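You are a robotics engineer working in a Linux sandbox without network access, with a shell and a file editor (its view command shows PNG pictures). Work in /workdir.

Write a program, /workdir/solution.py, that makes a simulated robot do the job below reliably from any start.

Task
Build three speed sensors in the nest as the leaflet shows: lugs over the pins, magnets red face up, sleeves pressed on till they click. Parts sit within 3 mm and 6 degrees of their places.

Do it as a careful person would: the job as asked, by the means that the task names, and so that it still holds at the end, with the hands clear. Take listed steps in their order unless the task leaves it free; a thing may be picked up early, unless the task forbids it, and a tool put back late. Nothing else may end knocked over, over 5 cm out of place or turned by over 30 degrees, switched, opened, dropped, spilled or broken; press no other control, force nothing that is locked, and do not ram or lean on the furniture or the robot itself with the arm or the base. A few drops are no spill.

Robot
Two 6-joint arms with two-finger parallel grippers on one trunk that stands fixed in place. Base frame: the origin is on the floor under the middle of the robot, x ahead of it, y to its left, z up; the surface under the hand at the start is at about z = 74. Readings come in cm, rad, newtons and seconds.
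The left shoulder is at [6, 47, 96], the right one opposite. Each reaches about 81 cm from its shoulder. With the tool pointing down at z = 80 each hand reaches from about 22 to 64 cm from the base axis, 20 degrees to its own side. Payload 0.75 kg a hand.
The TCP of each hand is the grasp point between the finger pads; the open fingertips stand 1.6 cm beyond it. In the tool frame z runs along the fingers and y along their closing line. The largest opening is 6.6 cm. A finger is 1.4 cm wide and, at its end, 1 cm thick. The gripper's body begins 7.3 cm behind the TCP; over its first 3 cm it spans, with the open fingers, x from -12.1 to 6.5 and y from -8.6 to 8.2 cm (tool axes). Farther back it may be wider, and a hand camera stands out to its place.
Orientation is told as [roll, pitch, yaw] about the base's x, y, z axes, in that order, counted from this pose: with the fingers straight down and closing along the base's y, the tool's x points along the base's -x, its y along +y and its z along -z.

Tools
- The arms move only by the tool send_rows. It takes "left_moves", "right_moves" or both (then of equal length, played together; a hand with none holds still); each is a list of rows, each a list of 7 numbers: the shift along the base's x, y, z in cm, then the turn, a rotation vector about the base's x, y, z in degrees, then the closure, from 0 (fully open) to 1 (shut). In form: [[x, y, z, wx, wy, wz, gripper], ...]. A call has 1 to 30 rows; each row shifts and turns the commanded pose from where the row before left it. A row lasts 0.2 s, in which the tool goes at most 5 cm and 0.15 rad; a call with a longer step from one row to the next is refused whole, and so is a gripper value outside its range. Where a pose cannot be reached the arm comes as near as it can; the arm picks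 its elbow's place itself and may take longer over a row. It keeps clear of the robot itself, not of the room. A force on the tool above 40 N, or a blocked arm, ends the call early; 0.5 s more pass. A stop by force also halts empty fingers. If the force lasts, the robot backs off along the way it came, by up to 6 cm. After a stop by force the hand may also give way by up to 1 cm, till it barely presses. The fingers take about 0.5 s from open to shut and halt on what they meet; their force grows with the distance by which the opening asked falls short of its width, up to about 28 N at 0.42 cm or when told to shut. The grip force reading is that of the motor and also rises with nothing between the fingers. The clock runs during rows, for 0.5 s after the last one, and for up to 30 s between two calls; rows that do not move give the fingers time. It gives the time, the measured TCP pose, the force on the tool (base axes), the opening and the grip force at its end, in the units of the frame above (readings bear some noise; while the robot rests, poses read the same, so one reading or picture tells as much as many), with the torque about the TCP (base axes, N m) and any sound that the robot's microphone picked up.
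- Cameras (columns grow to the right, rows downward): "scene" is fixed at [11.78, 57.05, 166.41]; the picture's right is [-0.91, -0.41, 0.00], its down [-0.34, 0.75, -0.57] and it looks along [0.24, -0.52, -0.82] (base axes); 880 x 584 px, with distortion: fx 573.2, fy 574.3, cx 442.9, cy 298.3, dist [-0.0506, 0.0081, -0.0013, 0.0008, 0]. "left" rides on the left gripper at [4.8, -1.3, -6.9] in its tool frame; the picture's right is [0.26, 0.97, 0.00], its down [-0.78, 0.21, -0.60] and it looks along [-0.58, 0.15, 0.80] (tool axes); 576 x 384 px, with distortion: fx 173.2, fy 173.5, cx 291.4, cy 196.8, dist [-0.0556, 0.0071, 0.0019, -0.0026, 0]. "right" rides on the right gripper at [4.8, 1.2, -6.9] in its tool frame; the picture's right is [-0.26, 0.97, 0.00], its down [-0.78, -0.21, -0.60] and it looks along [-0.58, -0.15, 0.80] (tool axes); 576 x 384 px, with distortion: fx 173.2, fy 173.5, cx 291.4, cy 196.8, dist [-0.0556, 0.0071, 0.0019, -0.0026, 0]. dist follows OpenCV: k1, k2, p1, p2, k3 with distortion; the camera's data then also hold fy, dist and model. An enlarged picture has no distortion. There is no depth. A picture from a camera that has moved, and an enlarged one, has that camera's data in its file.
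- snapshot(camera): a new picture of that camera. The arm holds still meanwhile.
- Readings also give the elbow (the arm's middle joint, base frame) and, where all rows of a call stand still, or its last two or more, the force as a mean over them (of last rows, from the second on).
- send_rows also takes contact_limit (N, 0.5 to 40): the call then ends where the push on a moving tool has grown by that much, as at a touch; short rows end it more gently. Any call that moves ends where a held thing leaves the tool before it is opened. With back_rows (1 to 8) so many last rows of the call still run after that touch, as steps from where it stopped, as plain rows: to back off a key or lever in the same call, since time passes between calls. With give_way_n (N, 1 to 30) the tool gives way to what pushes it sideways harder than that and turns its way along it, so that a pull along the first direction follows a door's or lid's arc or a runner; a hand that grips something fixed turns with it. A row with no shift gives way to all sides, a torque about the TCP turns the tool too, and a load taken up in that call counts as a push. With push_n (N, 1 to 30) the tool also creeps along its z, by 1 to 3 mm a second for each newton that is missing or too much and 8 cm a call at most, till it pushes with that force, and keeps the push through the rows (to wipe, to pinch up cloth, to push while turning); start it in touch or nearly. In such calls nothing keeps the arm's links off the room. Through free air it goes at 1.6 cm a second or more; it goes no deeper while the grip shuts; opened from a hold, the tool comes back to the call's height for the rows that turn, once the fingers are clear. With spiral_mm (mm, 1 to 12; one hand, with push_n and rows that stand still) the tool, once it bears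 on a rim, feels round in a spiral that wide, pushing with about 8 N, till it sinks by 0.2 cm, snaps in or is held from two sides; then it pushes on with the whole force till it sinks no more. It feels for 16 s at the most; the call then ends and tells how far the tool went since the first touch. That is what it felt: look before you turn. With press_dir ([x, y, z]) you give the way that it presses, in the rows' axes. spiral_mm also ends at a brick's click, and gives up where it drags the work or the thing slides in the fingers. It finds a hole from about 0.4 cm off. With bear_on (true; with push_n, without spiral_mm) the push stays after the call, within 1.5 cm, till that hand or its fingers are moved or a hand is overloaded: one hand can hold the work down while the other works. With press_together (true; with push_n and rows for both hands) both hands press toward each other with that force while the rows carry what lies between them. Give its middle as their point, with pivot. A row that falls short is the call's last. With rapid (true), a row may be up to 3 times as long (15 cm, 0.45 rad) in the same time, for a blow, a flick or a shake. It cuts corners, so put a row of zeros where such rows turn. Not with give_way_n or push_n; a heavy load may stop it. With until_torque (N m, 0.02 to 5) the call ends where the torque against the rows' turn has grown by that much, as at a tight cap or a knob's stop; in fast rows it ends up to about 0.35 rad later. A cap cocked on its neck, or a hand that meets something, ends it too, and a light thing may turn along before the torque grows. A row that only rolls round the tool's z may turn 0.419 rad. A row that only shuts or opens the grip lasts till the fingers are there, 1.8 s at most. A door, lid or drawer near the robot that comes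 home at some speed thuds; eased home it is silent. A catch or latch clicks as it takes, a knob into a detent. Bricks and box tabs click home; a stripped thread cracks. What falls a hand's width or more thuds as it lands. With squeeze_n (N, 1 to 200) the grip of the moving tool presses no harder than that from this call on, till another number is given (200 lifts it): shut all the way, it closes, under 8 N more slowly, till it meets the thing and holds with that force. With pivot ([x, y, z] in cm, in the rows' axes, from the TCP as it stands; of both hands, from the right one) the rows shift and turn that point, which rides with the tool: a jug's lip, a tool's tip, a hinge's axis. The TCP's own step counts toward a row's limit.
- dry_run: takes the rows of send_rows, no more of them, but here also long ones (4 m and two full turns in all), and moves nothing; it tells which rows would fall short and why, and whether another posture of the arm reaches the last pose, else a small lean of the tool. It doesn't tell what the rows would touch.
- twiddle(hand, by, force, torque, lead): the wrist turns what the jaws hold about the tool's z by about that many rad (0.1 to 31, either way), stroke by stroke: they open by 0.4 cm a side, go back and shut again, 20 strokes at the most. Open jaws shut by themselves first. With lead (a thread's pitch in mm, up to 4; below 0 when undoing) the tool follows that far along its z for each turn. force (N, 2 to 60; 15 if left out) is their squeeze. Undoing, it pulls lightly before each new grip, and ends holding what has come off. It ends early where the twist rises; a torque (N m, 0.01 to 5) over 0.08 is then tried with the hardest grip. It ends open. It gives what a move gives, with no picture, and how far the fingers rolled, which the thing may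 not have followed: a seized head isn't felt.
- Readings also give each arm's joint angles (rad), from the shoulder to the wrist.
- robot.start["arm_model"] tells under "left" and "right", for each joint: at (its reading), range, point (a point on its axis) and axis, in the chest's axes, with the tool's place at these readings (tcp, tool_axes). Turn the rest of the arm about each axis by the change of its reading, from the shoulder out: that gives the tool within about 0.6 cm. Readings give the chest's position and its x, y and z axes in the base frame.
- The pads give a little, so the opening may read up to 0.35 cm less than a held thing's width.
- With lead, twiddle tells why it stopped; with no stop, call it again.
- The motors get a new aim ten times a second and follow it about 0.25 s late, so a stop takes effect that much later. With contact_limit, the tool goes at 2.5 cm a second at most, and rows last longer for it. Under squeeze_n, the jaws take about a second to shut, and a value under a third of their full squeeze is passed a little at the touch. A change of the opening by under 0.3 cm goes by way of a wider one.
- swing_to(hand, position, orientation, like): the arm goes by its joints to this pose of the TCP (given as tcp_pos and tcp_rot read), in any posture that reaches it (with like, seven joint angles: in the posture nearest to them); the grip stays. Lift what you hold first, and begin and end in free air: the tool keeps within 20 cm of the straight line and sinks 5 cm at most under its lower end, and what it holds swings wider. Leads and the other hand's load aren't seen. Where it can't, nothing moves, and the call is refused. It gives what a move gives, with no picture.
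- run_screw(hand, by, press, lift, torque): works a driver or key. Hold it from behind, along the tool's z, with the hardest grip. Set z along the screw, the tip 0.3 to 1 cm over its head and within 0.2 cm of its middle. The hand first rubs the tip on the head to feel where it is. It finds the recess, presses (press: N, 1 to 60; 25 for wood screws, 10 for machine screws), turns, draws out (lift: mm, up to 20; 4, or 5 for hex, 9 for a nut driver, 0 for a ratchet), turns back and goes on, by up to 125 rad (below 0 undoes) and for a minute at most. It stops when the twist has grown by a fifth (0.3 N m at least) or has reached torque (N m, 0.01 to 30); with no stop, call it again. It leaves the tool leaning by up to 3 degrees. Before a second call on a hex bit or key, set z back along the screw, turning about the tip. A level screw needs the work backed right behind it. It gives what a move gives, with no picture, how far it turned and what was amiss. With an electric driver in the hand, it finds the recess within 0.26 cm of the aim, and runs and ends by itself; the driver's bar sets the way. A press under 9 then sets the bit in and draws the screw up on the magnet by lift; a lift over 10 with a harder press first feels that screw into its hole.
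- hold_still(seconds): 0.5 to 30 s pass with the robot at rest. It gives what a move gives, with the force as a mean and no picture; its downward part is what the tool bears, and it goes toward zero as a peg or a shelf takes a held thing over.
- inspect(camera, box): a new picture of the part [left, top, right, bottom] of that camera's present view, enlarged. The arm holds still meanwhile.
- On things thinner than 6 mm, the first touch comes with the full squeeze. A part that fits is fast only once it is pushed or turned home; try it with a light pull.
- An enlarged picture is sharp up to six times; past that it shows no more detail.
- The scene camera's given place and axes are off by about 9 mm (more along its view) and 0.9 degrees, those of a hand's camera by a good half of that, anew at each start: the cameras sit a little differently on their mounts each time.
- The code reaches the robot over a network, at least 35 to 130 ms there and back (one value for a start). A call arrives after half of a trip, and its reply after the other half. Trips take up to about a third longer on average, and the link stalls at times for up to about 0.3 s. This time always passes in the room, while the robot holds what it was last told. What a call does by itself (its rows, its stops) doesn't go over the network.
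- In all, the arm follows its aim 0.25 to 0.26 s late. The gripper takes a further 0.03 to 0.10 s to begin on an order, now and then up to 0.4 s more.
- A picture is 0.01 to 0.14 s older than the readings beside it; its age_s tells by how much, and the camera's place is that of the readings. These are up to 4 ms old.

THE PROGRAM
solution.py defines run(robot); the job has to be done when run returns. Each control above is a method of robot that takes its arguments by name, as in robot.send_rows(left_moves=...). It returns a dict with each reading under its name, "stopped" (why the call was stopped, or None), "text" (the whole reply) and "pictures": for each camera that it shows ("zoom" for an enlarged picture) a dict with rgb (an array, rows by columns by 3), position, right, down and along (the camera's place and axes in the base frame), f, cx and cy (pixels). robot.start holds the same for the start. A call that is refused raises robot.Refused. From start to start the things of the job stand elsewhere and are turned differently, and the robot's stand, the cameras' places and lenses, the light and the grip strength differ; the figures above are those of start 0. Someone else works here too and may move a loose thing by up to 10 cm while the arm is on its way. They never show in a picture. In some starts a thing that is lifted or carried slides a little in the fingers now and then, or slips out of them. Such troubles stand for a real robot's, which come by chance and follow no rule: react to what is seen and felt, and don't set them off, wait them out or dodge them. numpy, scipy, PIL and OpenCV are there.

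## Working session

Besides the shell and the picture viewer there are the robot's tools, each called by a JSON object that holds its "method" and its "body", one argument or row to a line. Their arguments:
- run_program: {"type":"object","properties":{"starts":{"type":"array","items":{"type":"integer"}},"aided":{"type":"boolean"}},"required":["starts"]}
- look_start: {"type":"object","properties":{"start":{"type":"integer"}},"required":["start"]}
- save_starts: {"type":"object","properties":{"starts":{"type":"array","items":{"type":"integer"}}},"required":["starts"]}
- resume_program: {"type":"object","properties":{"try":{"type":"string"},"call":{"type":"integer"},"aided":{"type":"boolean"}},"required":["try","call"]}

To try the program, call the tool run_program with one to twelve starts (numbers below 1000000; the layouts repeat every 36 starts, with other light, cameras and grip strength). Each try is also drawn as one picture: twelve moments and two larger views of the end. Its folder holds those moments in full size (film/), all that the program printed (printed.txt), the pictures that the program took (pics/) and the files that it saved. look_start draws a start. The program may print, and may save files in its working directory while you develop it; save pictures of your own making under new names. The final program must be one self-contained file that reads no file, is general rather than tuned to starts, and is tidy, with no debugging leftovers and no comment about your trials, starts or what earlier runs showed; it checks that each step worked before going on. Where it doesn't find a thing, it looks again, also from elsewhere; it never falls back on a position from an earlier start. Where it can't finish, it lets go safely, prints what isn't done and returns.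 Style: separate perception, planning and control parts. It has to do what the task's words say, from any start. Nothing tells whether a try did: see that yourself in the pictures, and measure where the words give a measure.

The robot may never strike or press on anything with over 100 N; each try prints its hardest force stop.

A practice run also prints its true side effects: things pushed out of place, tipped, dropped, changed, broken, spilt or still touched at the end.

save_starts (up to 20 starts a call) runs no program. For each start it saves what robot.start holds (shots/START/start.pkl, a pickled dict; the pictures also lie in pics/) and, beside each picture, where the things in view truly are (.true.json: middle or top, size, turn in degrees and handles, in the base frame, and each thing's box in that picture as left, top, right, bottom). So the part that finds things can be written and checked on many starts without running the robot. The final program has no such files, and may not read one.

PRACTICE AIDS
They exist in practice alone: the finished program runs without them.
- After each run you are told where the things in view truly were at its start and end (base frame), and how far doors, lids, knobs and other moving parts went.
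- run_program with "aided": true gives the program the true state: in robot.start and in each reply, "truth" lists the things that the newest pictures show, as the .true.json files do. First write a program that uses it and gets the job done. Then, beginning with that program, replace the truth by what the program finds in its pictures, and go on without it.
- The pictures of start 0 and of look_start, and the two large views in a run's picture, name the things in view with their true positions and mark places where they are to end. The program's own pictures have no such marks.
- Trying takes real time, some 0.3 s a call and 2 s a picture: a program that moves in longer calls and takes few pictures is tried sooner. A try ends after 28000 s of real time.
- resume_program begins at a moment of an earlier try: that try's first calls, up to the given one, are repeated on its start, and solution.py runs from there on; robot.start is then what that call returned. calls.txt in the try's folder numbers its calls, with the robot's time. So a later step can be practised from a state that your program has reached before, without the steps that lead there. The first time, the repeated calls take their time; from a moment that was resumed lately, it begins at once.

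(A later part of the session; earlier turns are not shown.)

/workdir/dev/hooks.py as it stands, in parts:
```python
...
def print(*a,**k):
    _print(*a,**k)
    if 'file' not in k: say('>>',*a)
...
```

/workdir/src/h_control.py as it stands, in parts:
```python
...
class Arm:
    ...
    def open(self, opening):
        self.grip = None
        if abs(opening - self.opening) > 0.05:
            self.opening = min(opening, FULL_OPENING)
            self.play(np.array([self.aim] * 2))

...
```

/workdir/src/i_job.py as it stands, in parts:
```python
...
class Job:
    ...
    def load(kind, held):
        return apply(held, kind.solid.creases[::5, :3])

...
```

```bash
cd /workdir && cat src/e_vision.py src/f_perception.py
```

```text
# ======================================================================================
# PERCEPTION: pictures and the fitting of shapes to them
# ======================================================================================

def ramp(x, zero, one):
    return np.clip((x - zero) / (one - zero), 0, 1)


def colour_shares(rgb, bright):
    """How well pixels match each named colour, from 0 to 1; `bright` is the picture's level."""
    r, g, b = np.moveaxis(np.log(rgb + 8), -1, 0)
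    warm, yellow, level = r - g, g - b, rgb.max(-1) / bright
    blue = ramp(b - r, 0.06, 0.2)
    plain = ramp(np.abs(warm) + np.abs(yellow), 0.6, 0.4)
    return {"red": ramp(warm, 0.4, 0.65) * ramp(yellow, 0.45, 0.3),
            "copper": ramp(warm, 0.3, 0.45) * ramp(yellow, 0.3, 0.45),
            "green": ramp(warm, -0.3, -0.5) * ramp(yellow, 0.1, 0.3),
            "brass": ramp(warm, 0.45, 0.35) * ramp(warm, -0.15, -0.05) * ramp(yellow, 0.25, 0.45),
            "dark": ramp(level, 0.62, 0.45) * ramp(b - r, 0.36, 0.22) * plain,
            "pale": ramp(level, 0.45, 0.6) * (1 - blue) * plain,
            "blue": blue * ramp(yellow, 0.05, -0.02)}


def sample(image, u, cubic=False):
    """Values of an image at pixel places u (rows x columns x 2)."""
    return cv2.remap(image, u.astype(np.float32), None, cv2.INTER_CUBIC if cubic else cv2.INTER_LINEAR,
                     borderMode=cv2.BORDER_REPLICATE)


class View:
    """An enlarged picture, with the camera's pose T and the fingers that stand in its way."""

    def __init__(self, picture, T, fingers=(), target=None):
        self.image = cv2.GaussianBlur(np.asarray(picture["rgb"], np.float32), (0, 0), 0.7)
        self.bright = float(np.percentile(self.image[::8, ::8].max(-1), 70)) + 1
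        self.f, self.centre = picture["f"], np.array([picture["cx"], picture["cy"]])
        self.size = np.array(self.image.shape[1::-1])
        self.T, self.fingers, self.target = T, fingers, target

    @property
    def eye(self):
        return self.T[:3, 3]

    def local(self, points):
        return (points - self.eye) @ self.T[:3, :3]

    def pixels(self, local):
        return self.f * local[..., :2] / np.maximum(local[..., 2:], 0.3) + self.centre

    def scale(self, point):
        """Pixels per cm at a point."""
        return self.f / max(self.local(point)[2], 1.0)

    def sees(self, local):
        """Which points, in the camera's frame, lie in the picture and not behind a finger."""
        u = self.pixels(local)
        return (u > 3).all(-1) & (u < self.size - 4).all(-1) & (local[..., 2] > 1) \
            & ~behind_hulls(local, self.fingers)

    def find_edges(self, u, normal, reach):
        """Distance along the normals to the likeliest edge near each pixel, and its contrast."""
        steps = np.arange(-reach - 1.5, reach + 1.6, 0.5)
        across = u[:, None] + normal[:, None] * steps[:, None]
        along = normal[:, None, ::-1] * [1, -1]
        profile = sum(sample(self.image, across + k * along, True) for k in (-1, 0, 1)) / 3
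        slope = np.linalg.norm(profile[:, 2:] - profile[:, :-2], axis=2)
        peak = (slope[:, 1:-1] >= slope[:, 2:]) & (slope[:, 1:-1] > slope[:, :-2])
        gain = 200 / (profile.mean((1, 2)) + 70)
        merit = peak * np.minimum(slope[:, 1:-1] * gain[:, None], 20)
        merit *= np.exp(-0.5 * (steps[2:-2] / (0.6 * reach)) ** 2)
        best, rows = merit.argmax(1), np.arange(len(u))
        a, b, c = (slope[rows, best + k] for k in range(3))
        place = steps[best + 2] + 0.25 * np.clip((a - c) / (a - 2 * b + c - 1e-6), -1, 1)
        return place, b * gain * (merit.max(1) > 0)

    def match(self, solid, T, drift, reach):
        """Gaps between the solid's edges and the picture's: gap, weight, and the gap's derivatives."""
        edges = solid.edges(apply(inv(T), self.eye))
        points = apply(T, edges[:, :3])
        keep = self.sees(self.local(points))
        if keep.sum() < 4:
            return np.zeros(0), np.zeros(0), np.zeros((0, 6)), np.zeros((0, 2))
        points, tangents = points[keep], edges[keep, 3:] @ T[:3, :3].T
        local = self.local(points)
        u = self.pixels(local)
        normal = unit(self.pixels(self.local(points + 0.01 * tangents)) - u)[:, ::-1] * [-1, 1]
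        gap, contrast = self.find_edges(u + drift, normal, reach)
        pull = np.c_[normal, -(normal * local[:, :2]).sum(1) / local[:, 2]] * self.f / local[:, 2:]
        pull = pull @ self.T[:3, :3].T
        lever = points - apply(T, solid.middle)
        return gap, ramp(contrast, 2, 10), np.c_[pull, np.cross(lever, pull)], normal

    def colours(self, solid, T):
        """For each colour of the solid, how well its marks in sight match."""
        found = {}
        for name, marks in solid.marks.items():
            local = self.local(apply(T, marks[solid.shows(marks, apply(inv(T), self.eye))]))
            local = local[self.sees(local)]
            if len(local):
                found[name] = colour_shares(sample(self.image, self.pixels(local)[None])[0], self.bright)[name]
        return found


def behind_hulls(points, hulls):
    """Whether the way from the origin to each point crosses a convex hull (rows n, d: n.x <= d)."""
    hidden = np.zeros(points.shape[:-1], bool)
    for hull in hulls:
        rate = points @ hull[:, :3].T + 1e-9
        share = hull[:, 3] / rate
        hidden |= np.where(rate < 0, share, 0).max(-1) < np.where(rate > 0, share, 1).min(-1).clip(None, 1)
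    return hidden


@dataclass
class Fit:
    """A pose of a solid, with the shares of its edges and of its colours that the pictures bear out."""
    T: np.ndarray
    edges: float = 0.0
    colour: float = 0.0
    count: int = 0

    @property
    def merit(self):
        return self.edges * (0.25 + 0.75 * self.colour)


def refine(views, solid, T, reaches, spread=(1.0, 0.2), slack=0.06):
    """Moves a solid till its edges lie on those of the pictures.

    reaches: how far to look for edges, in pixels, round by round; spread: how far (cm, rad) the
    first pose may be off; slack: how far (cm) the pictures may disagree among themselves.
    """
    middle = pose(None, solid.middle)
    first, drifts = T @ middle, np.zeros((len(views), 2))
    slacks = [(slack if len(views) > 1 else 1e-4) * view.scale(first[:3, 3]) for view in views]
    stiffness = 1 / np.r_[np.repeat(spread, 6 // len(spread)), np.repeat(slacks, 2)] ** 2
    for reach in reaches:
        gaps, weights, rows = [np.zeros(0)], [np.zeros(0)], [np.zeros((0, len(stiffness)))]
        for i, view in enumerate(views):
            gap, weight, by_pose, by_drift = view.match(solid, T, drifts[i], reach)
            row = np.zeros((len(gap), len(stiffness)))
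            row[:, :6], row[:, 6 + 2 * i:8 + 2 * i] = by_pose, by_drift
            gaps.append(gap), weights.append(weight), rows.append(row)
        gap, weight, J = np.concatenate(gaps), np.concatenate(weights), np.vstack(rows)
        if len(gap) < 8:
            return Fit(T)
        back, left = np.r_[difference(first, T @ middle), -drifts.ravel()], gap
        for share in (0.6, 0.4, 0.3, 0.3):
            trust = weight / (1 + (left / max(share * reach, 0.7)) ** 2) ** 2
            step = np.linalg.solve(J.T * trust @ J + np.diag(stiffness), J.T @ (trust * gap) + stiffness * back)
            left = gap - J @ step
        T, drifts = nudged(T @ middle, step[:6]) @ inv(middle), drifts + step[6:].reshape(-1, 2)
    seen = [view.colours(solid, T) for view in views]
    groups = [np.concatenate([s[name] for s in seen if name in s]) for name in set().union(*seen)]
    colour = sum(g.sum() for g in groups) / sum(len(g) for g in groups) if groups else 1.0
    return Fit(T, float(np.mean((np.abs(left) < 1) & (weight > 0.15))), float(colour), len(gap))


class Sheet:
    """A picture laid flat on a plane: cell by cell the edges' directions and the colours.

    The cells cover `half` = (hx, hy) cm each way from the origin of `plane`, in its x and y.
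    """
    FINE = 3

    def __init__(self, view, plane, half, cell):
        self.view, self.plane, self.cell = view, plane, cell
        self.middle = np.ceil(np.asarray(half) / cell).astype(int)
        axes = [(np.arange((2 * n + 1) * self.FINE) - (n * self.FINE + 1)) * cell / self.FINE
                for n in self.middle]
        to_camera = (inv(view.T) @ plane).astype(np.float32)
        local = axes[0].astype(np.float32)[:, None, None] * to_camera[:3, 0] \
            + axes[1].astype(np.float32)[None, :, None] * to_camera[:3, 1] + to_camera[:3, 3]
        blur = 0.4 * view.scale(plane[:3, 3]) * cell / self.FINE
        image = cv2.GaussianBlur(view.image, (0, 0), blur) if blur > 0.6 else view.image
        flat = sample(image, view.pixels(local))
        self.points = apply(view.T, local[1::self.FINE, 1::self.FINE])
        valid = view.sees(local[1::self.FINE, 1::self.FINE]).astype(np.uint8)
        self.valid = cv2.erode(valid, np.ones((3, 3), np.uint8)).astype(np.float32)
        gx, gy = cv2.Sobel(flat, -1, 0, 1) / 8, cv2.Sobel(flat, -1, 1, 0) / 8
        xx, xy, yy = ((a * b).sum(-1) for a, b in ((gx, gx), (gx, gy), (gy, gy)))
        floor = ((flat.mean(-1) + 70) / 50) ** 2
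        field = self.pooled(np.dstack([yy - xx, -2 * xy]) / (xx + yy + floor)[..., None])
        field = cv2.GaussianBlur(field * self.valid[..., None], (0, 0), 0.7)
        self.field = field[..., 0] + 1j * field[..., 1]
        self.rgb = self.pooled(flat)
        self.colours = {name: share * self.valid for name, share in colour_shares(self.rgb, view.bright).items()}

    def pooled(self, image):
        return cv2.resize(image, None, fx=1 / self.FINE, fy=1 / self.FINE, interpolation=cv2.INTER_AREA)

    def cells(self, points):
        """Where points fall on the sheet, seen from the camera, in cells from its middle."""
        to_plane = inv(self.plane)
        eye, points = apply(to_plane, self.view.eye), apply(to_plane, points)
        depth = np.maximum((eye[2] - points[:, 2:]) / eye[2], 0.05)
        return (eye[:2] + (points[:, :2] - eye[:2]) / depth) / self.cell

    def slid(self, layer, cells, weights, reach):
        """The weighted sum of a layer over some cells, for every shift of up to `reach` cells."""
        cells = np.round(cells).astype(int)
        inside = (np.abs(cells) <= self.middle - reach).all(1)
        corners = cells[inside] + self.middle - reach
        windows = np.lib.stride_tricks.sliding_window_view(layer, (2 * reach + 1,) * 2)
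        return np.tensordot(weights[inside].astype(layer.dtype), windows[corners[:, 0], corners[:, 1]], 1).real

    def support(self, solid, T, reach, every):
        """How well the sheet bears out the solid at T, for every shift along the plane."""
        eye = apply(inv(T), self.view.eye)
        edges = solid.edges(eye, every)
        cells = self.cells(apply(T, edges[:, :3]))
        run = (self.cells(apply(T, edges[:, :3] + 0.01 * edges[:, 3:])) - cells) @ [1, 1j]
        total = self.slid(self.field, cells, np.exp(-2j * np.angle(run)) / max(len(edges), 20), reach)
        marks = {name: points[solid.shows(points, eye)] for name, points in solid.marks.items()}
        count = sum(len(points) for points in marks.values())
        for name, points in marks.items():
            weights = np.full(len(points), 0.3 / max(count, 1))
            total = total + self.slid(self.colours[name], self.cells(apply(T, points)), weights, reach)
        return total


def hunt(views, solid, poses, radius, cell, keep=4, spread=(1.0, 0.2), axes=np.eye(3), slack=0.06):
    """The best fit of a solid near any of the poses, each slid by up to `radius` along the x and
    y of `axes`; `cell` is the coarseness of that search."""
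    centre = np.mean([apply(T, solid.middle) for T in poses], 0)
    reach = int(np.ceil(radius / cell))
    half = radius + 1.4 * solid.radius + 2 * cell
    sheets = [Sheet(view, pose(axes, centre), (half, half), cell) for view in views]
    found = []
    for T in poses:
        total = sum(sheet.support(solid, T, reach, 2) for sheet in sheets)
        best = np.array(np.unravel_index(total.argmax(), total.shape))
        found.append((total.max(), shifted(T, axes[:, :2] @ (best - reach) * cell)))
    found.sort(key=lambda item: -item[0])
    wide = 2.2 * cell * np.mean([view.scale(centre) for view in views])
    reaches = [max(wide * share, 2.5) for share in (1, 0.7, 0.45, 0.25)] + [2]
    fits = [refine(views, solid, T, reaches, spread, slack) for _, T in found[:keep]]
    return max(fits, key=lambda fit: fit.merit)


# ======================================================================================
# PERCEPTION: the robot's own errors, the fixtures and the parts
# ======================================================================================

@dataclass(eq=False)
class Thing:
    """Something that stands on the bench; parts have a kind."""
    solid: Solid
    T: np.ndarray
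    kind: Kind = None

    @property
    def middle(self):
        return apply(self.T, self.solid.middle)


def white_balance(rgb):
    """Gains that give the table, the background of this picture, its usual blue."""
    logs = np.log(np.asarray(rgb, float)[::4, ::4].reshape(-1, 3) + 8)
    logs = logs[logs.max(1) > np.percentile(logs.max(1), 70) - 0.5]
    blueness = logs[:, 2] - logs[:, 0]
    table = logs[(blueness >= np.percentile(blueness, 50)) & (blueness <= np.percentile(blueness, 85))]
    cast = np.median(table - table[:, 1:2], 0) - [-0.22, 0, 0.16]
    return np.exp(-np.clip(cast, -0.15, 0.15)).astype(np.float32)


def fit_mount(picture, opening, mount):
    """The camera's true place on the hand, from a picture of the fingers; None if in doubt."""
    poses = [shifted(inv(mount), dz * UP) for dz in np.arange(-1.2, 1.3, 0.3)]
    view, fingers = View(picture, np.eye(4)), fingers_solid(opening)
    fits = [hunt([view], fingers, [T], 1.2, 0.1, 1, (1.0, 0.012)) for T in poses]
    best = max(fits, key=lambda fit: fit.edges)
    best = refine([view], fingers, best.T, (6, 4, 3, 2), (1.0, 0.012))
    return inv(best.T) if best.edges > 0.8 else None


def fit_nest(view, guess, radius):
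    """The nest in one picture, near a guess; None if in doubt."""
    turns, lifts = grid(np.arange(-9, 10, 3) * DEG, (-1.5, 0, 1.5)) if radius > 3 else (np.zeros(1), np.zeros(1))
    poses = pose(spin(2, turns) @ guess[:3, :3], guess[:3, 3] + lifts[:, None] * UP)
    fit = hunt([view], NEST, poses, radius, 0.4, 3, (2, 0.1))
    return fit.T if fit.edges > 0.62 and fit.count > 170 else None


def fit_calibrations(sightings):
    """The calibrations and the level nest that best explain the sightings.

    sightings: for each side, a list of (joint readings, the nest in the tool's frame).
    """
    sides = [side for side in sightings if sightings[side]]
    data = [[np.array(column) for column in zip(*sightings[side])] for side in sides]
    first = forward(SHOULDERS[sides[0]], data[0][0][0]) @ data[0][1][0]

    def unpack(x):
        nest = pose(spin(2, 0.05 * x[2]), [*(first[:2, 3] + 5 * x[:2]), NEST_TOP])
        return nest, [Calibration(SHOULDERS[side], values)
                      for side, values in zip(sides, x[3:].reshape(len(sides), -1))]

    def misfits(x):
        nest, calibrations = unpack(x)
        gaps = [difference(c.tool(q) @ seen, nest) for c, (q, seen) in zip(calibrations, data)]
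        return np.r_[(np.vstack(gaps) / [0.07, 0.07, 0.07, 0.003, 0.003, 0.002]).ravel(), x]

    x = least_squares(misfits, np.zeros(3 + len(sides) * len(Calibration.USUAL)), max_nfev=5).x
    nest, calibrations = unpack(least_squares(misfits, x, loss="soft_l1", f_scale=2, max_nfev=5).x)
    return nest, dict(zip(sides, calibrations))


def fit_leaflet(views):
    """The leaflet, by its pale sheet and the blue table round its foot; None if in doubt."""
    x, y, turn = grid(np.arange(50, 82, 1.0), np.arange(-24, 25, 1.5), np.arange(-24, 25, 3) * DEG)
    poses = pose(spin(2, turn), np.c_[x, y, np.full(len(x), TABLE)]).astype(np.float32)
    score = np.zeros(len(poses))
    for view in views:
        small = cv2.resize(view.image, None, fx=0.25, fy=0.25, interpolation=cv2.INTER_AREA)
        shares = colour_shares(small, view.bright)
        paper = (shares["pale"] - shares["blue"]).astype(np.float32)
        for name, sign in (("pale", 1), ("blue", -1)):
            local = view.local(apply(poses, LEAFLET.marks[name][::2]))
            u = view.pixels(local)
            shown = (u > 0).all(-1) & (u < view.size).all(-1) & (local[..., 2] > 1)
            score += sign * (sample(paper, (u - 1.5) / 4) * shown).sum(1)
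    fit = refine(views, LEAFLET, poses[score.argmax()].astype(float), (24, 16, 10, 6, 4, 3),
                 (2, 2, 0.3, 0.005, 0.02, 0.08), 0.3)
    return levelled(fit.T, TABLE) if fit.colour > 0.7 and fit.count > 30 else None


class Mosaic:
    """Pictures of the table, laid side by side on one grid."""
    CELL, CORNER, SHAPE, SPAN = 0.4, np.array([-12.0, -96.0]), (290, 480), 60

    def __init__(self, views):
        self.views, self.tiles = views, []
        for view in views:
            middle = np.round((view.target[:2] - self.CORNER) / self.CELL).astype(int)
            middle = np.clip(middle, self.SPAN, np.array(self.SHAPE) - self.SPAN - 1)
            plane = pose(None, [*self.place(middle)[:2], TABLE + 0.6])
            window = tuple(slice(m - self.SPAN, m + self.SPAN + 1) for m in middle)
            self.tiles.append((Sheet(view, plane, [(self.SPAN - 0.5) * self.CELL] * 2, self.CELL), window))

    @classmethod
    def cells(cls, places):
        return tuple(np.round((places[..., :2] - cls.CORNER) / cls.CELL).astype(int).T)

    @classmethod
    def place(cls, cell):
        xy = cls.CORNER + cls.CELL * np.asarray(cell)
        return np.concatenate([xy, np.full(xy.shape[:-1] + (1,), TABLE)], -1)

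    def merged(self, layer):
        """The greatest value, cell by cell, that `layer` gives for any sheet."""
        total = np.zeros(self.SHAPE, np.float32)
        for sheet, window in self.tiles:
            total[window] = np.maximum(total[window], layer(sheet) * sheet.valid)
        return total

    def mean(self, layer, size):
        return cv2.blur(layer, (round(size / self.CELL) | 1,) * 2)

    def outside(self, sheet, things, whole=True, margin=0.8):
        """1 where a sheet shows none of the things or, if not `whole`, none of their edges."""
        covered = np.zeros(sheet.valid.shape, np.uint8)
        for thing in things:
            points = apply(thing.T, thing.solid.creases[:, :3])
            if thing.kind is None:
                points = np.vstack([points - np.minimum(drop, points[:, 2:] - TABLE) * UP for drop in (0, 1, 2, 30)])
            cells = np.round(sheet.cells(points) + sheet.middle).astype(np.int32)
            if whole:
                cv2.fillConvexPoly(covered, cv2.convexHull(cells[:, ::-1].copy()), 1)
            else:
                covered[tuple(cells[((cells >= 0) & (cells < len(covered))).all(1)].T)] = 1
        return 1 - cv2.dilate(covered, disc(round(margin / self.CELL))).astype(np.float32)

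    def table(self):
        """1 on the table top."""
        bare = (self.merged(lambda sheet: sheet.colours["blue"]) > 0.6).astype(np.uint8)
        count, labels, stats, middles = cv2.connectedComponentsWithStats(cv2.erode(bare, disc(1)))
        pieces = [k for k in range(1, count) if stats[k, 4] > 300 and abs(self.place(middles[k][::-1])[1]) < 52]
        top = np.zeros(self.SHAPE, np.uint8)
        if pieces:
            cv2.fillConvexPoly(top, cv2.convexHull(cv2.findNonZero(np.isin(labels, pieces).astype(np.uint8))), 1)
        return top

    def boards(self, known):
        """The kit boards: pale plates that are none of the known things."""
        pale = self.merged(lambda sheet: sheet.colours["pale"] * self.outside(sheet, known)) * self.table()
        plates, found, spent = self.mean(pale, 15), {}, []
        while len(found) < len(BOARDS) and len(spent) < 4:
            share, place = self.peak(plates, spent, 14)
            if share < 0.4:
                break
            spent.append(place)
            views = sorted(self.views, key=lambda view: norm(view.target - place))[:3]
            poses = pose(spin(2, np.arange(-28, 29, 4) * DEG), place)
            fits = {solid: hunt(views, solid, poses, 4, 0.4, 2, (2, 2, 0.2, 0.01, 0.01, 0.1), slack=0.15)
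                    for solid in BOARDS if solid not in found}
            solid = max(fits, key=lambda s: fits[s].merit)
            if fits[solid].merit > 0.4:
                found[solid] = Thing(solid, levelled(fits[solid].T, TABLE))
        return list(found.values())

    def unseen(self):
        return 1 - self.merged(lambda sheet: 1)

    def hints(self, plates, solids, region):
        """How strongly each cell of a region hints at an unknown part, given the plates on which
        parts may lie and the other known things."""
        total = np.zeros(self.SHAPE, np.float32)
        for sheet, window in self.tiles:
            colours = sheet.colours
            odd = self.outside(sheet, plates, False, 1.2) * (2 * np.abs(sheet.field) + colours["dark"]) \
                + self.outside(sheet, plates) * (1 - colours["blue"]) \
                + 3 * (colours["red"] + colours["green"] + colours["copper"])
            odd = (odd * self.outside(sheet, solids) * sheet.valid * region[window]).astype(np.float32)
            total[window] = np.maximum(total[window], self.mean(odd, 2.4) - self.mean(odd, 12))
        return total

    def peak(self, layer, spent, radius):
        """The highest value of a layer and its place, leaving out the surroundings of spent places."""
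        layer = layer.copy()
        for place in spent:
            cell = np.round((place[:2] - self.CORNER) / self.CELL).astype(int)
            cv2.circle(layer, (int(cell[1]), int(cell[0])), round(radius / self.CELL), 0, -1)
        cell = np.unravel_index(layer.argmax(), self.SHAPE)
        return layer[cell], self.place(cell)


def attitudes(kind, upright):
    """Axes that a part may have: standing, or tilted and lying in every direction."""
    turns = np.arange(0, 360, 15) * DEG
    if upright:
        R = spin(2, turns[:1] if kind.round else turns)
        return R if kind.reversible or not kind.round else np.vstack([R, R @ spin(0, np.pi)])
    if not kind.round:
        turn, tilt, roll = grid(turns, np.array([25, 50, 75, 100]) * DEG, turns[::2])
    else:
        turn, tilt, roll = grid(turns, np.array([25, 55, 90]) * DEG, [0.0])
    return spin(2, turn) @ spin(1, tilt) @ spin(2, roll)


def identify(views, place, floors, kinds):
    """The part that close pictures show near a place, standing on one of the floors; or None."""
    sheets = [Sheet(view, pose(None, [*place[:2], floors[0] + 0.8]), (2.5, 2.5), 0.15) for view in views]
    area = {name: min(sheet.colours[name].sum() for sheet in sheets[:2]) * 0.15 ** 2 for name in sheets[0].colours}
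    hinted = {RING: area["green"] > 0.3, MAGNET: area["red"] + area["dark"] > 0.3, COIL: area["copper"] > 0.02 or area["pale"] > 0.5,
              HEAD: area["dark"] > 2, SLEEVE: True}
    best = (Fit(None), None)
    for upright in (True, False):
        for kind in (kind for kind in kinds if hinted[kind]):
            poses = [kind.solid.resting(R, place, floor) for R in attitudes(kind, upright)
                     for floor in (floors if upright else floors[:1])]
            fit = hunt(views, kind.solid, poses, 2.4, 0.18, 4 if upright else 8)
            best = max(best, (fit, kind), key=lambda pair: pair[0].merit)
        if best[0].merit > 0.55:
            break
    return best


def righted(kind, T):
    """A part's pose with its axis exactly vertical if it is nearly so, and pointing up if it may."""
    if kind.reversible and T[2, 2] < 0:
        T = flipped(kind, T)
    tilt = between(T[:3, 2], UP * np.sign(T[2, 2]))
    return turned(T, tilt, apply(T, kind.solid.middle)) if norm(tilt) < 4 * DEG else T


def track(views, thing, radius, spread):
    """The fit of a thing close to where it is thought to be."""
    if thing.solid.radius < 6:
        return hunt(views, thing.solid, [thing.T], radius, 0.1, 1, spread)
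    wide = radius * views[0].scale(views[0].target)
    return refine(views, thing.solid, thing.T, [max(wide * share, 2) for share in (1, 0.6, 0.35, 0.2, 0.1, 0)], spread)


def fit_held(view, kind, tool, held):
    """The fit of a part between the fingers; it may have slid, or turned about the line of the grip."""
    T, grip, axes = tool @ held, apply(tool, FINGERTIP), view.T[:3, :3]
    fit = hunt([view], kind.solid, [T], 0.3, 0.07, 1, (0.3, 0.12), axes)
    if fit.merit < 0.6:
        poses = [shifted(turned(T, tool[:3, 1] * a * DEG, grip), tool[:3, 2] * d)
                 for a in (0, -10, 10, -22, 22, -38, 38, -60, 60, -85, 85) for d in (-0.3, 0, 0.4)]
        fit = max(fit, hunt([view], kind.solid, poses, 0.7, 0.09, 8, (0.4, 0.15), axes), key=lambda f: f.merit)
    return fit
```

```bash
cd /workdir && ls runs shots | head -80; ls shots/0 shots/0/pics; grep -n "MOVE" runs/013_start0/log.txt; sed -n '/MOVE ring/,$p' runs/013_start0/log.txt | head -90 | cut -c1-200
```

```text
runs:
002_start0
003_start4
004_start0
005_start0
005_start10
005_start13
006_start0
007_start12
007_start16
007_start5
008_start0
009_start0
010_start0
011_start10
011_start14
011_start18
011_start19
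011_start4
011_start7
012_start0
013_start0
014_start0
015_start0
016_start0

shots:
0
1
10
11
12
13
14
15
16
17
18
19
2
3
4
5
6
7
8
9
shots/0:
pics
start.pkl

shots/0/pics:
000_left.json
000_left.png
000_left.true.json
000_right.json
000_right.png
000_right.true.json
000_scene.json
000_scene.png
000_scene.true.json
28:[180 370s] MOVE head [56.25 15.14 77.37] tilt 0.0 yaw 120 to 2 stops 1
43:[243 441s] MOVE head [56.65 39.51 77.42] tilt 0.0 yaw -152 to 1 stops 1
58:[296 515s] MOVE head [28.4  38.83 77.32] tilt 0.0 yaw 178 to 0 stops 1
74:[348 582s] MOVE ring [30.2  -1.56 74.44] tilt 0.0 yaw -0 to 2 stops 2
89:[388 627s] MOVE ring [ 30.72 -13.06  74.38] tilt 0.0 yaw 0 to 0 stops 2
105:[436 683s] MOVE ring [58.06 -6.52 74.38] tilt 0.0 yaw -0 to 1 stops 2
129:[514 777s] MOVE ring [ 53.84 -18.56  74.31] tilt 0.0 yaw 0 to 1 stops 2
145:[547 820s] MOVE ring [ 53.09 -26.78  74.3 ] tilt 0.0 yaw 0 to 1 stops 2
161:[577 862s] MOVE ring [ 51.57 -36.55  74.25] tilt 0.0 yaw 0 to 1 stops 2
193:[699 1077s] MOVE ring [ 41.98 -55.49  74.32] tilt 0.0 yaw 0 to 1 stops 2
[348 582s] MOVE ring [30.2  -1.56 74.44] tilt 0.0 yaw -0 to 2 stops 2
[348 582s]   grasp left cost 0.0 d 2.71 lean 0 az -60 q [-1.11  0.93  1.1  -0.    1.11 -0.06]
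[350 584s]   #37 confirm ring e0.92 c1.00 n184 moved [ 0.03 -0.01 -0.11] [-0.03 -0.31 -0.  ]
[350 584s]   grasp left cost 0.0 d 2.71 lean 0 az -60 q [-1.11  0.93  1.09 -0.    1.11 -0.06]
[354 590s]   #38 confirm ring e0.92 c1.00 n366 moved [0.02 0.02 0.03] [-0.02 -0.16 -0.  ]
[360 596s]   lined up: miss 0.077 above -0.06
[364 599s]   lowered: left 0.00 off [ 0.05 -0.11] turn [-0.26 -0.05 -0.1 ] F [1.1, -2.5, 2.6]
[365 601s]   closed 2.61 17.1
[367 604s]   #39 held ring e0.86 c1.00 n164 moved [-0.04  0.11  0.02] [-0.15 -0.56 -0.  ]
[367 604s]   stop ('[41.78  9.48 77.4 ] tilt 0.0 yaw 15', np.True_)
[370 608s]   #40 find_station head e0.70 c0.90 n208 moved [ 0.05 -0.06 -0.  ] [ 0.02 -0.05 -0.07]
[371 608s]   #41 held ring e0.82 c1.00 n165 moved [-0.  0. -0.] [ 0.06  0.11 -0.  ]
[379 617s]   lined up: miss 0.035 above -0.15
[385 622s]   lowered: left 0.09 off [0.08 0.13] turn [ 0.23 -0.49 -0.09] F [4.5, -4.9, 10.0]
[388 627s] STATE ring
[388 627s] MOVE ring [ 30.72 -13.06  74.38] tilt 0.0 yaw 0 to 0 stops 2
[388 627s]   grasp right cost 0.0 d 2.71 lean 0 az 60 q [ 0.94  0.59  1.79  0.    0.76 -0.11]
[391 636s]   #42 confirm ring e0.89 c1.00 n184 moved [-0.    0.03  0.03] [ 0.22 -0.19 -0.  ]
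[391 636s]   #43 recheck other e1.00 c1.00 n9 moved [0.09 0.16 0.  ] [0.   0.   0.05]
[391 636s]   grasp right cost 0.0 d 2.71 lean 0 az 60 q [ 0.94  0.59  1.79 -0.    0.76 -0.1 ]
[395 641s]   #44 confirm ring e0.86 c1.00 n366 moved [-0.01  0.    0.02] [ 0.09 -0.09 -0.  ]
[406 650s]   lined up: miss 0.050 above -0.21
[410 654s]   lowered: left 0.00 off [ 0.26 -0.09] turn [ 0.19 -0.45 -0.28] F [3.9, 3.3, 5.1]
[411 656s]   closed 2.59 17.7
[413 658s]   #45 held ring e0.83 c1.00 n163 moved [ 0.1  -0.21  0.02] [ 0.07 -0.54  0.01]
[413 658s]   stop ('[41.82 -5.52 77.4 ] tilt 0.0 yaw -15', np.True_)
[416 663s]   #46 find_station head e0.72 c0.90 n208 moved [ 0.04 -0.06 -0.05] [ 0.08  0.   -0.04]
[417 663s]   #47 held ring e0.77 c1.00 n164 moved [-0.01 -0.   -0.  ] [0.02 0.07 0.  ]
[428 674s]   lined up: miss 0.039 above -0.51
[433 678s]   lowered: left 0.11 off [-0.1  -0.08] turn [ 0.32  0.04 -0.46] F [1.0, 1.7, 10.5]
[436 683s] STATE ring
[436 683s] MOVE ring [58.06 -6.52 74.38] tilt 0.0 yaw -0 to 1 stops 2
[436 683s]   grasp right cost 2.1 d 2.71 lean -30 az -150 q [ 0.69  1.01  1.04 -0.15  0.58 -2.87]
[439 692s]   #48 confirm ring e0.88 c1.00 n184 moved [-0.05  0.04 -0.01] [ 0.17 -0.05 -0.  ]
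[439 692s]   #49 recheck coil e0.86 c0.78 n145 moved [-0.09 -0.02 -0.  ] [0.02 0.   0.  ]
[439 692s]   grasp right cost 2.1 d 2.71 lean -30 az -150 q [ 0.69  1.01  1.04 -0.15  0.58 -2.87]
[443 697s]   #50 confirm ring e0.90 c1.00 n371 moved [ 0.02 -0.01  0.  ] [0.16 0.12 0.  ]
[448 702s]   lined up: miss 0.047 above -0.21
[456 708s]   lowered: left 0.14 off [-0.06 -0.06] turn [-0.4   0.21  0.11] F [-14.8, -14.4, 3.3]
[457 710s]   closed 2.55 18.1
[459 713s]   #51 held ring e0.89 c1.00 n160 moved [-0.03  0.37  0.06] [ 0.61 -0.21 -0.01]
[459 713s]   stop ('[41.8   1.98 77.4 ] tilt 0.0 yaw -31', np.True_)
[462 718s]   #52 find_station head e0.80 c0.85 n213 moved [-0.01 -0.01  0.01] [0.14 0.04 0.01]
[463 718s]   #53 held ring e0.91 c1.00 n160 moved [-0.01  0.   -0.  ] [ 0.01  0.06 -0.  ]
[469 725s]   lined up: miss 0.017 above -0.01
[472 728s]   lowered: left 1.52 off [0.12 0.18] turn [ 0.06 -0.27  0.3 ] F [3.6, 5.6, 6.0]
[476 733s]   #54 find_station head e0.80 c0.81 n208 moved [-0.06  0.09  0.01] [0.13 0.05 0.09]
[477 733s]   #55 held ring e0.89 c1.00 n160 moved [ 0. -0.  0.] [-0.02 -0.2   0.  ]
[497 752s]   lined up: miss 0.008 above -0.85
[499 753s]   lowered: left 0.90 off [0.12 0.  ] turn [ 0.9  -0.89 -0.55] F [-8.5, -9.1, 8.3]
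[503 758s]   #56 find_station head e0.24 c0.43 n206 moved [-0.76  0.31 -0.22] [ 0.08 -0.06  1.42]
[503 758s] >> ring: its station is not as it should be
[504 760s] STATE ring
[507 769s]    !! None ['heard: thud']
[514 777s]   #57 identify ring e0.90 c1.00 n372 [ 53.84 -18.56  74.31] tilt 0.3 yaw -0
[514 777s] MOVE ring [ 53.84 -18.56  74.31] tilt 0.0 yaw 0 to 1 stops 2
[514 777s]   grasp right cost 0.3 d 2.71 lean 15 az 30 q [ 0.54  0.81  1.37 -0.01  0.7   0.02]
[516 779s]   #58 confirm ring e0.91 c1.00 n182 moved [-0.03  0.02  0.01] [-0.03 -0.22 -0.01]
[516 779s]   #59 recheck other e0.00 c0.00 n0 moved [0. 0. 0.] [0. 0. 0.]
[516 779s]   grasp right cost 0.3 d 2.71 lean 15 az 30 q [ 0.54  0.81  1.37 -0.01  0.7   0.02]
[520 785s]   #60 confirm ring e0.86 c1.00 n376 moved [0.01 0.01 0.02] [ 0.06 -0.11 -0.  ]
[527 791s]   lined up: miss 0.032 above -0.18
[531 794s]   lowered: left -0.10 off [-0.05 -0.19] turn [-0.38  0.22  0.16] F [-1.9, -1.9, 3.3]
[532 796s]   closed 2.61 17.5
[534 799s]   #61 held ring e0.75 c1.00 n175 moved [ 0.05 -0.11 -0.  ] [ 0.38 -0.72  0.  ]
[534 799s]   stop ('[41.8   1.98 77.4 ] tilt 0.0 yaw 29', np.True_)
[537 804s]   #62 find_station head e0.12 c0.34 n211 moved [-0.22 -0.51 -0.05] [ 0.01  0.01 -0.58]
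[537 804s] >> ring: its station is not as it should be
[538 805s] STATE ring
[540 812s]    !! None ['heard: thud']
[547 820s]   #63 identify ring e0.88 c1.00 n373 [ 53.09 -26.78  74.3 ] tilt 0.2 yaw 0
[547 820s] MOVE ring [ 53.09 -26.78  74.3 ] tilt 0.0 yaw 0 to 1 stops 2
[547 820s]   grasp right cost 0.3 d 2.71 lean 15 az 30 q [ 0.39  0.69  1.61  0.06  0.58 -0.18]
[549 822s]   #64 confirm ring e0.87 c1.00 n182 moved [ 0.03 -0.02 -0.01] [ 0.03 -0.16 -0.  ]
[549 822s]   #65 recheck other e0.00 c0.00 n0 moved [0. 0. 0.] [0. 0. 0.]
[549 822s]   grasp right cost 0.3 d 2.71 lean 15 az 30 q [ 0.39  0.69  1.61  0.06  0.58 -0.18]
[553 828s]   #66 confirm ring e0.86 c1.00 n375 moved [-0.03  0.    0.04] [-0.03 -0.13  0.  ]
[557 832s]   lined up: miss 0.048 above 0.10
[561 835s]   lowered: left 0.02 off [ 0.02 -0.06] turn [ 0.05  0.06 -0.62] F [-11.8, -4.2, 4.5]
[562 836s]   closed 2.64 18.3
[564 839s]   #67 held ring e0.76 c1.00 n178 moved [ 0.13 -0.08  0.06] [-2.43 -1.41  0.04]
[564 839s]   stop ('[41.8   1.98 77.4 ] tilt 0.0 yaw 16', np.True_)
[567 845s]   #68 find_station head e0.10 c0.30 n207 moved [ 0.06 -0.2   0.11] [-0.01  0.04  2.4 ]
[567 845s] >> ring: its station is not as it should be
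[568 847s] STATE ring
[570 854s]    !! None ['heard: thud']
[577 862s]   #69 identify ring e0.89 c1.00 n372 [ 51.57 -36.55  74.25] tilt 0.4 yaw 0
[577 862s] MOVE ring [ 51.57 -36.55  74.25] tilt 0.0 yaw 0 to 1 stops 2
[577 862s]   grasp right cost 0.4 d 2.71 lean 15 az 30 q [ 0.19  0.59  1.81  0.18  0.49 -0.48]
[579 866s]   #70 confirm ring e0.90 c1.00 n182 moved [0.05 0.05 0.04] [-0.02 -0.12 -0.  ]
```

View /workdir/start0/pics/000_scene.png

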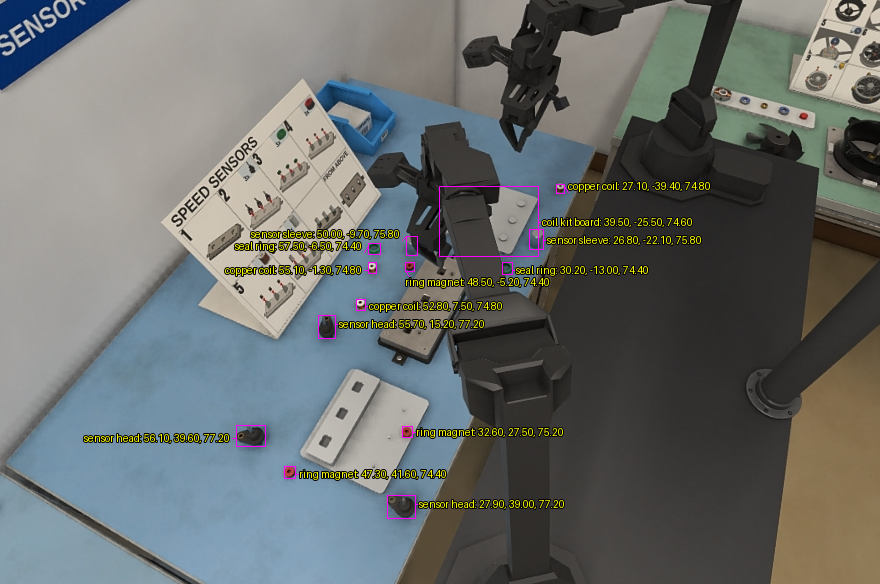

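```bash
cd /workdir && head -c 900 shots/0/pics/000_scene.true.json; echo; ls dev; cat dev/core.py; grep -n "" runs/013_start0/printed.txt | head; ls runs/013_start0 | head -50
```

```text
{"time_s": 0.0, "things": [{"name": "sensor head", "centre": [56.1, 39.6, 77.2], "size": [3.0, 4.6, 6.5], "yaw": 117.0, "tilt": 0, "foot_top_z": [74.0, 80.5], "box": [236, 425, 265, 446]}, {"name": "seal ring", "centre": [57.5, -6.5, 74.4], "size": [2.7, 2.7, 0.8], "yaw": -167.0, "tilt": 0, "foot_top_z": [74.0, 74.8], "box": [368, 243, 380, 254]}, {"name": "ring magnet", "centre": [47.3, 41.6, 74.4], "size": [1.7, 1.7, 0.8], "yaw": -155.0, "tilt": 0, "foot_top_z": [74.0, 74.8], "box": [284, 466, 295, 478]}, {"name": "copper coil", "centre": [27.1, -39.4, 74.8], "size": [1.7, 1.7, 1.6], "yaw": 85.0, "tilt": 0, "foot_top_z": [74.0, 75.6], "box": [556, 184, 564, 193]}, {"name": "sensor head", "centre": [55.7, 15.2, 77.2], "size": [3.0, 4.6, 6.5], "yaw": 30.0, "tilt": 0, "foot_top_z": [74.0, 80.5], "box": [318, 315, 335, 338]}, {"name": "seal ring", "centre": [30.2, -13.0, 74.4], "size": [2.
a1.py
a2.py
a3.py
a4.py
a5.py
base0.py
c1.py
cal1.pkl
cal2.pkl
cal3_12.pkl
cal3_16.pkl
cal3_5.pkl
calib.pkl
core.py
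d1.py
d2.py
dims.pkl
e_data.py
exp_base.py
f0.py
f1.py
finger.pkl
hooks.py
k1.py
k10.py
k11.py
k12.py
k13.py
k2.py
k3.py
k4.py
k5.py
k6.py
k7.py
k8.py
k9.py
kin.py
n1.py
n2.py
n3.py
n4.py
n5.py
n6.py
nestD.pkl
p1.py
p2.py
p3.py
plot.py
r1.py
s1.py
s2.py
t1.py
t2.py
util.py
v1.py
v2.py
vis0.py
x1.py
x2.py
x3.py
import pickle,json,glob,time,sys
from PIL import Image
for f in sorted(glob.glob('/workdir/src/*.py')): exec(compile(open(f).read(),f,'exec'))
np.set_printoptions(precision=3,suppress=True,linewidth=170)
def sheet(ims,cols,out='/tmp/m.png'):
    h=max(i.shape[0] for i in ims);w=max(i.shape[1] for i in ims)
    W=np.zeros((h*((len(ims)+cols-1)//cols),w*cols,3),np.uint8)
    for k,i in enumerate(ims): W[k//cols*h:k//cols*h+i.shape[0],k%cols*w:k%cols*w+i.shape[1]]=i
    Image.fromarray(W).save(out)
def draw(v,solid,T,k=1,crop=None,text=None,im=None,col=(255,255,0)):
    if im is None: im=cv2.resize((255*(v.image.clip(0,255)/255.)**.7).astype(np.uint8),None,fx=k,fy=k,interpolation=cv2.INTER_CUBIC)
    L=v.local(apply(T,solid.edges(apply(inv(T),v.eye))[:,:3]))
    for u in v.pixels(L[v.sees(L)]): cv2.circle(im,tuple(np.round(((u+.5)*k-.5)*16).astype(int)),14,col,-1,cv2.LINE_AA,4)
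    if crop:
        c=v.pixels(v.local(apply(T,solid.middle)))*k;im=cv2.getRectSubPix(im,(crop,crop),tuple(map(float,c)))
    if text: cv2.putText(im,text,(3,14),0,.45,(255,0,255),1)
    return im
SH={'left':np.array([6,47.,96]),'right':np.array([6,-47.,96])}
def campose(p):
    u,_,v=np.linalg.svd(np.array([p['right'],p['down'],p['along']]).T);return pose(u@v,p['position'])
def load2(run,want=lambda t:True):
    log=pickle.load(open(f'/workdir/runs/{run}/log.pkl','rb'));o=[];n=2;F=sorted(glob.glob(f'/workdir/runs/{run}/pics/*.png'));st=log[0][2]
    M={h:inv(pose(Rotation.from_euler('xyz',st[h+'_tcp_rot']).as_matrix()@DOWN,st[h+'_tcp_pos']))@campose(st['pictures'][h]) for h in SH}
    for k,c,d in log:
        if k in('move','start'): last=d;continue
        n+=1
        if k.startswith('zoom') and want(d['tag']):
            p=d['pictures']['zoom'];h=k[5:];v=View(dict(p,rgb=np.array(Image.open(F[n]).convert('RGB'))),campose(p));v.hand=h;v.width=last[h+'_width'];v.tag=d['tag']
            v.q=inverse(SH[h],v.T@inv(M[h]));v.M=M[h];o.append(v)
    return o
1:ring: its station is not as it should be
2:ring: its station is not as it should be
3:ring: its station is not as it should be
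4:ring: its station is not as it should be
5:ring: its station is not as it should be
6:Not finished: a ring is nowhere to be seen
calls.txt
film
film.png
log.pkl
log.txt
pics
printed.txt
solution.py
state180.pkl
state243.pkl
state296.pkl
state348.pkl
state388.pkl
state436.pkl
state504.pkl
state538.pkl
state568.pkl
state601.pkl
state727.pkl
```

```bash
cd /workdir && python3 - <<'E'
import json,glob,numpy as np,collections
P=collections.defaultdict(list)
for s in range(20):
    T=json.load(open(f'shots/{s}/pics/000_scene.true.json'))['things']
    for t in T:
        P[t['name']].append((s,*t.get('centre',t.get('top',[0,0,0])),t.get('tilt',0)))
for n,v in P.items():
    v=np.array(v,float);print(n,len(v),v[:,1:].min(0),v[:,1:].max(0), [(int(a[0]),int(a[4])) for a in v if a[4]>5])
E
grep -v "^\s*$" runs/013_start0/calls.txt | sed -n '470,504p' | cut -c1-170
```

```text
sensor head 60 [ 27.  -15.6  74.9   0. ] [ 63.6  42.9  78.  107. ] [(4, 107), (8, 90), (9, 107), (11, 90), (11, 107), (13, 90), (14, 83), (18, 59)]
seal ring 60 [ 26.1 -54.   74.4   0. ] [70.7  3.1 75.2 36. ] [(3, 15), (7, 36), (10, 17)]
ring magnet 60 [ 27.2 -10.   74.4   0. ] [66.  46.9 75.2 44. ] [(10, 44), (19, 34)]
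copper coil 60 [ 26.6 -52.3  74.8   0. ] [65.9  8.2 75.6  0. ] []
sensor sleeve 60 [ 26.8 -53.   75.2   0. ] [68.   2.8 76.6 90. ] [(1, 90), (3, 90), (11, 90), (14, 90), (19, 90), (19, 90)]
coil kit board 12 [ 39.3 -39.3  74.6   0. ] [ 52.7 -20.4  74.6   0. ] []
head kit board 8 [39.5 11.9 75.2  0. ] [51.9 26.2 75.2  0. ] []
470 726.1 s send_rows
471 726.9 s send_rows
472 727.8 s send_rows
473 728.8 s send_rows
474 730.8 s send_rows
475 732.7 s send_rows
476 732.8 s inspect
477 733.0 s inspect
478 734.8 s send_rows
479 736.7 s send_rows
480 737.5 s send_rows
481 738.3 s send_rows
482 739.1 s send_rows
483 739.9 s send_rows
484 740.7 s send_rows
485 741.6 s send_rows
486 742.4 s send_rows
487 743.2 s send_rows
488 744.1 s send_rows
489 744.9 s send_rows
490 745.7 s send_rows
491 746.5 s send_rows
492 747.3 s send_rows
493 748.3 s send_rows
494 749.1 s send_rows
495 750.0 s send_rows
496 750.8 s send_rows
497 751.8 s send_rows
498 752.6 s send_rows
499 753.4 s send_rows
500 754.6 s send_rows
501 756.7 s send_rows
502 758.5 s send_rows
503 758.6 s inspect
504 760.1 s send_rows
```

```bash
cd /workdir && for d in runs/011_* runs/013_start0 runs/007_*; do echo $d $(stat -c %y $d/solution.py | cut -c12-19) $(ls $d/pics | wc -l) $(stat -c %y $d/pics/* | sort | sed -n '1p;$p' | cut -c12-19) $(wc -l < $d/calls.txt) $(stat -c %y $d/film.png | cut -c12-19); done; nproc; free -m
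```

```text
runs/011_start10 11:29:24 200 00:00:00 00:00:00 218 00:00:00
runs/011_start14 11:29:24 200 00:00:00 00:00:00 225 00:00:00
runs/011_start18 11:29:49 200 00:00:00 00:00:00 223 00:00:00
runs/011_start19 11:29:24 220 00:00:00 00:00:00 240 00:00:00
runs/011_start4 11:29:24 190 00:00:00 00:00:00 211 00:00:00
runs/011_start7 11:29:47 200 00:00:00 00:00:00 223 00:00:00
runs/013_start0 12:11:37 858 00:00:00 00:00:00 1208 00:00:00
runs/007_start12 10:45:06 242 00:00:00 00:00:00 249 00:00:00
runs/007_start16 10:45:05 242 00:00:00 00:00:00 421 00:00:00
runs/007_start5 10:45:06 242 00:00:00 00:00:00 242 00:00:00
2
               total        used        free      shared  buff/cache   available
Mem:            3987         294        3759          13         113        3692
Swap:              0           0           0
```

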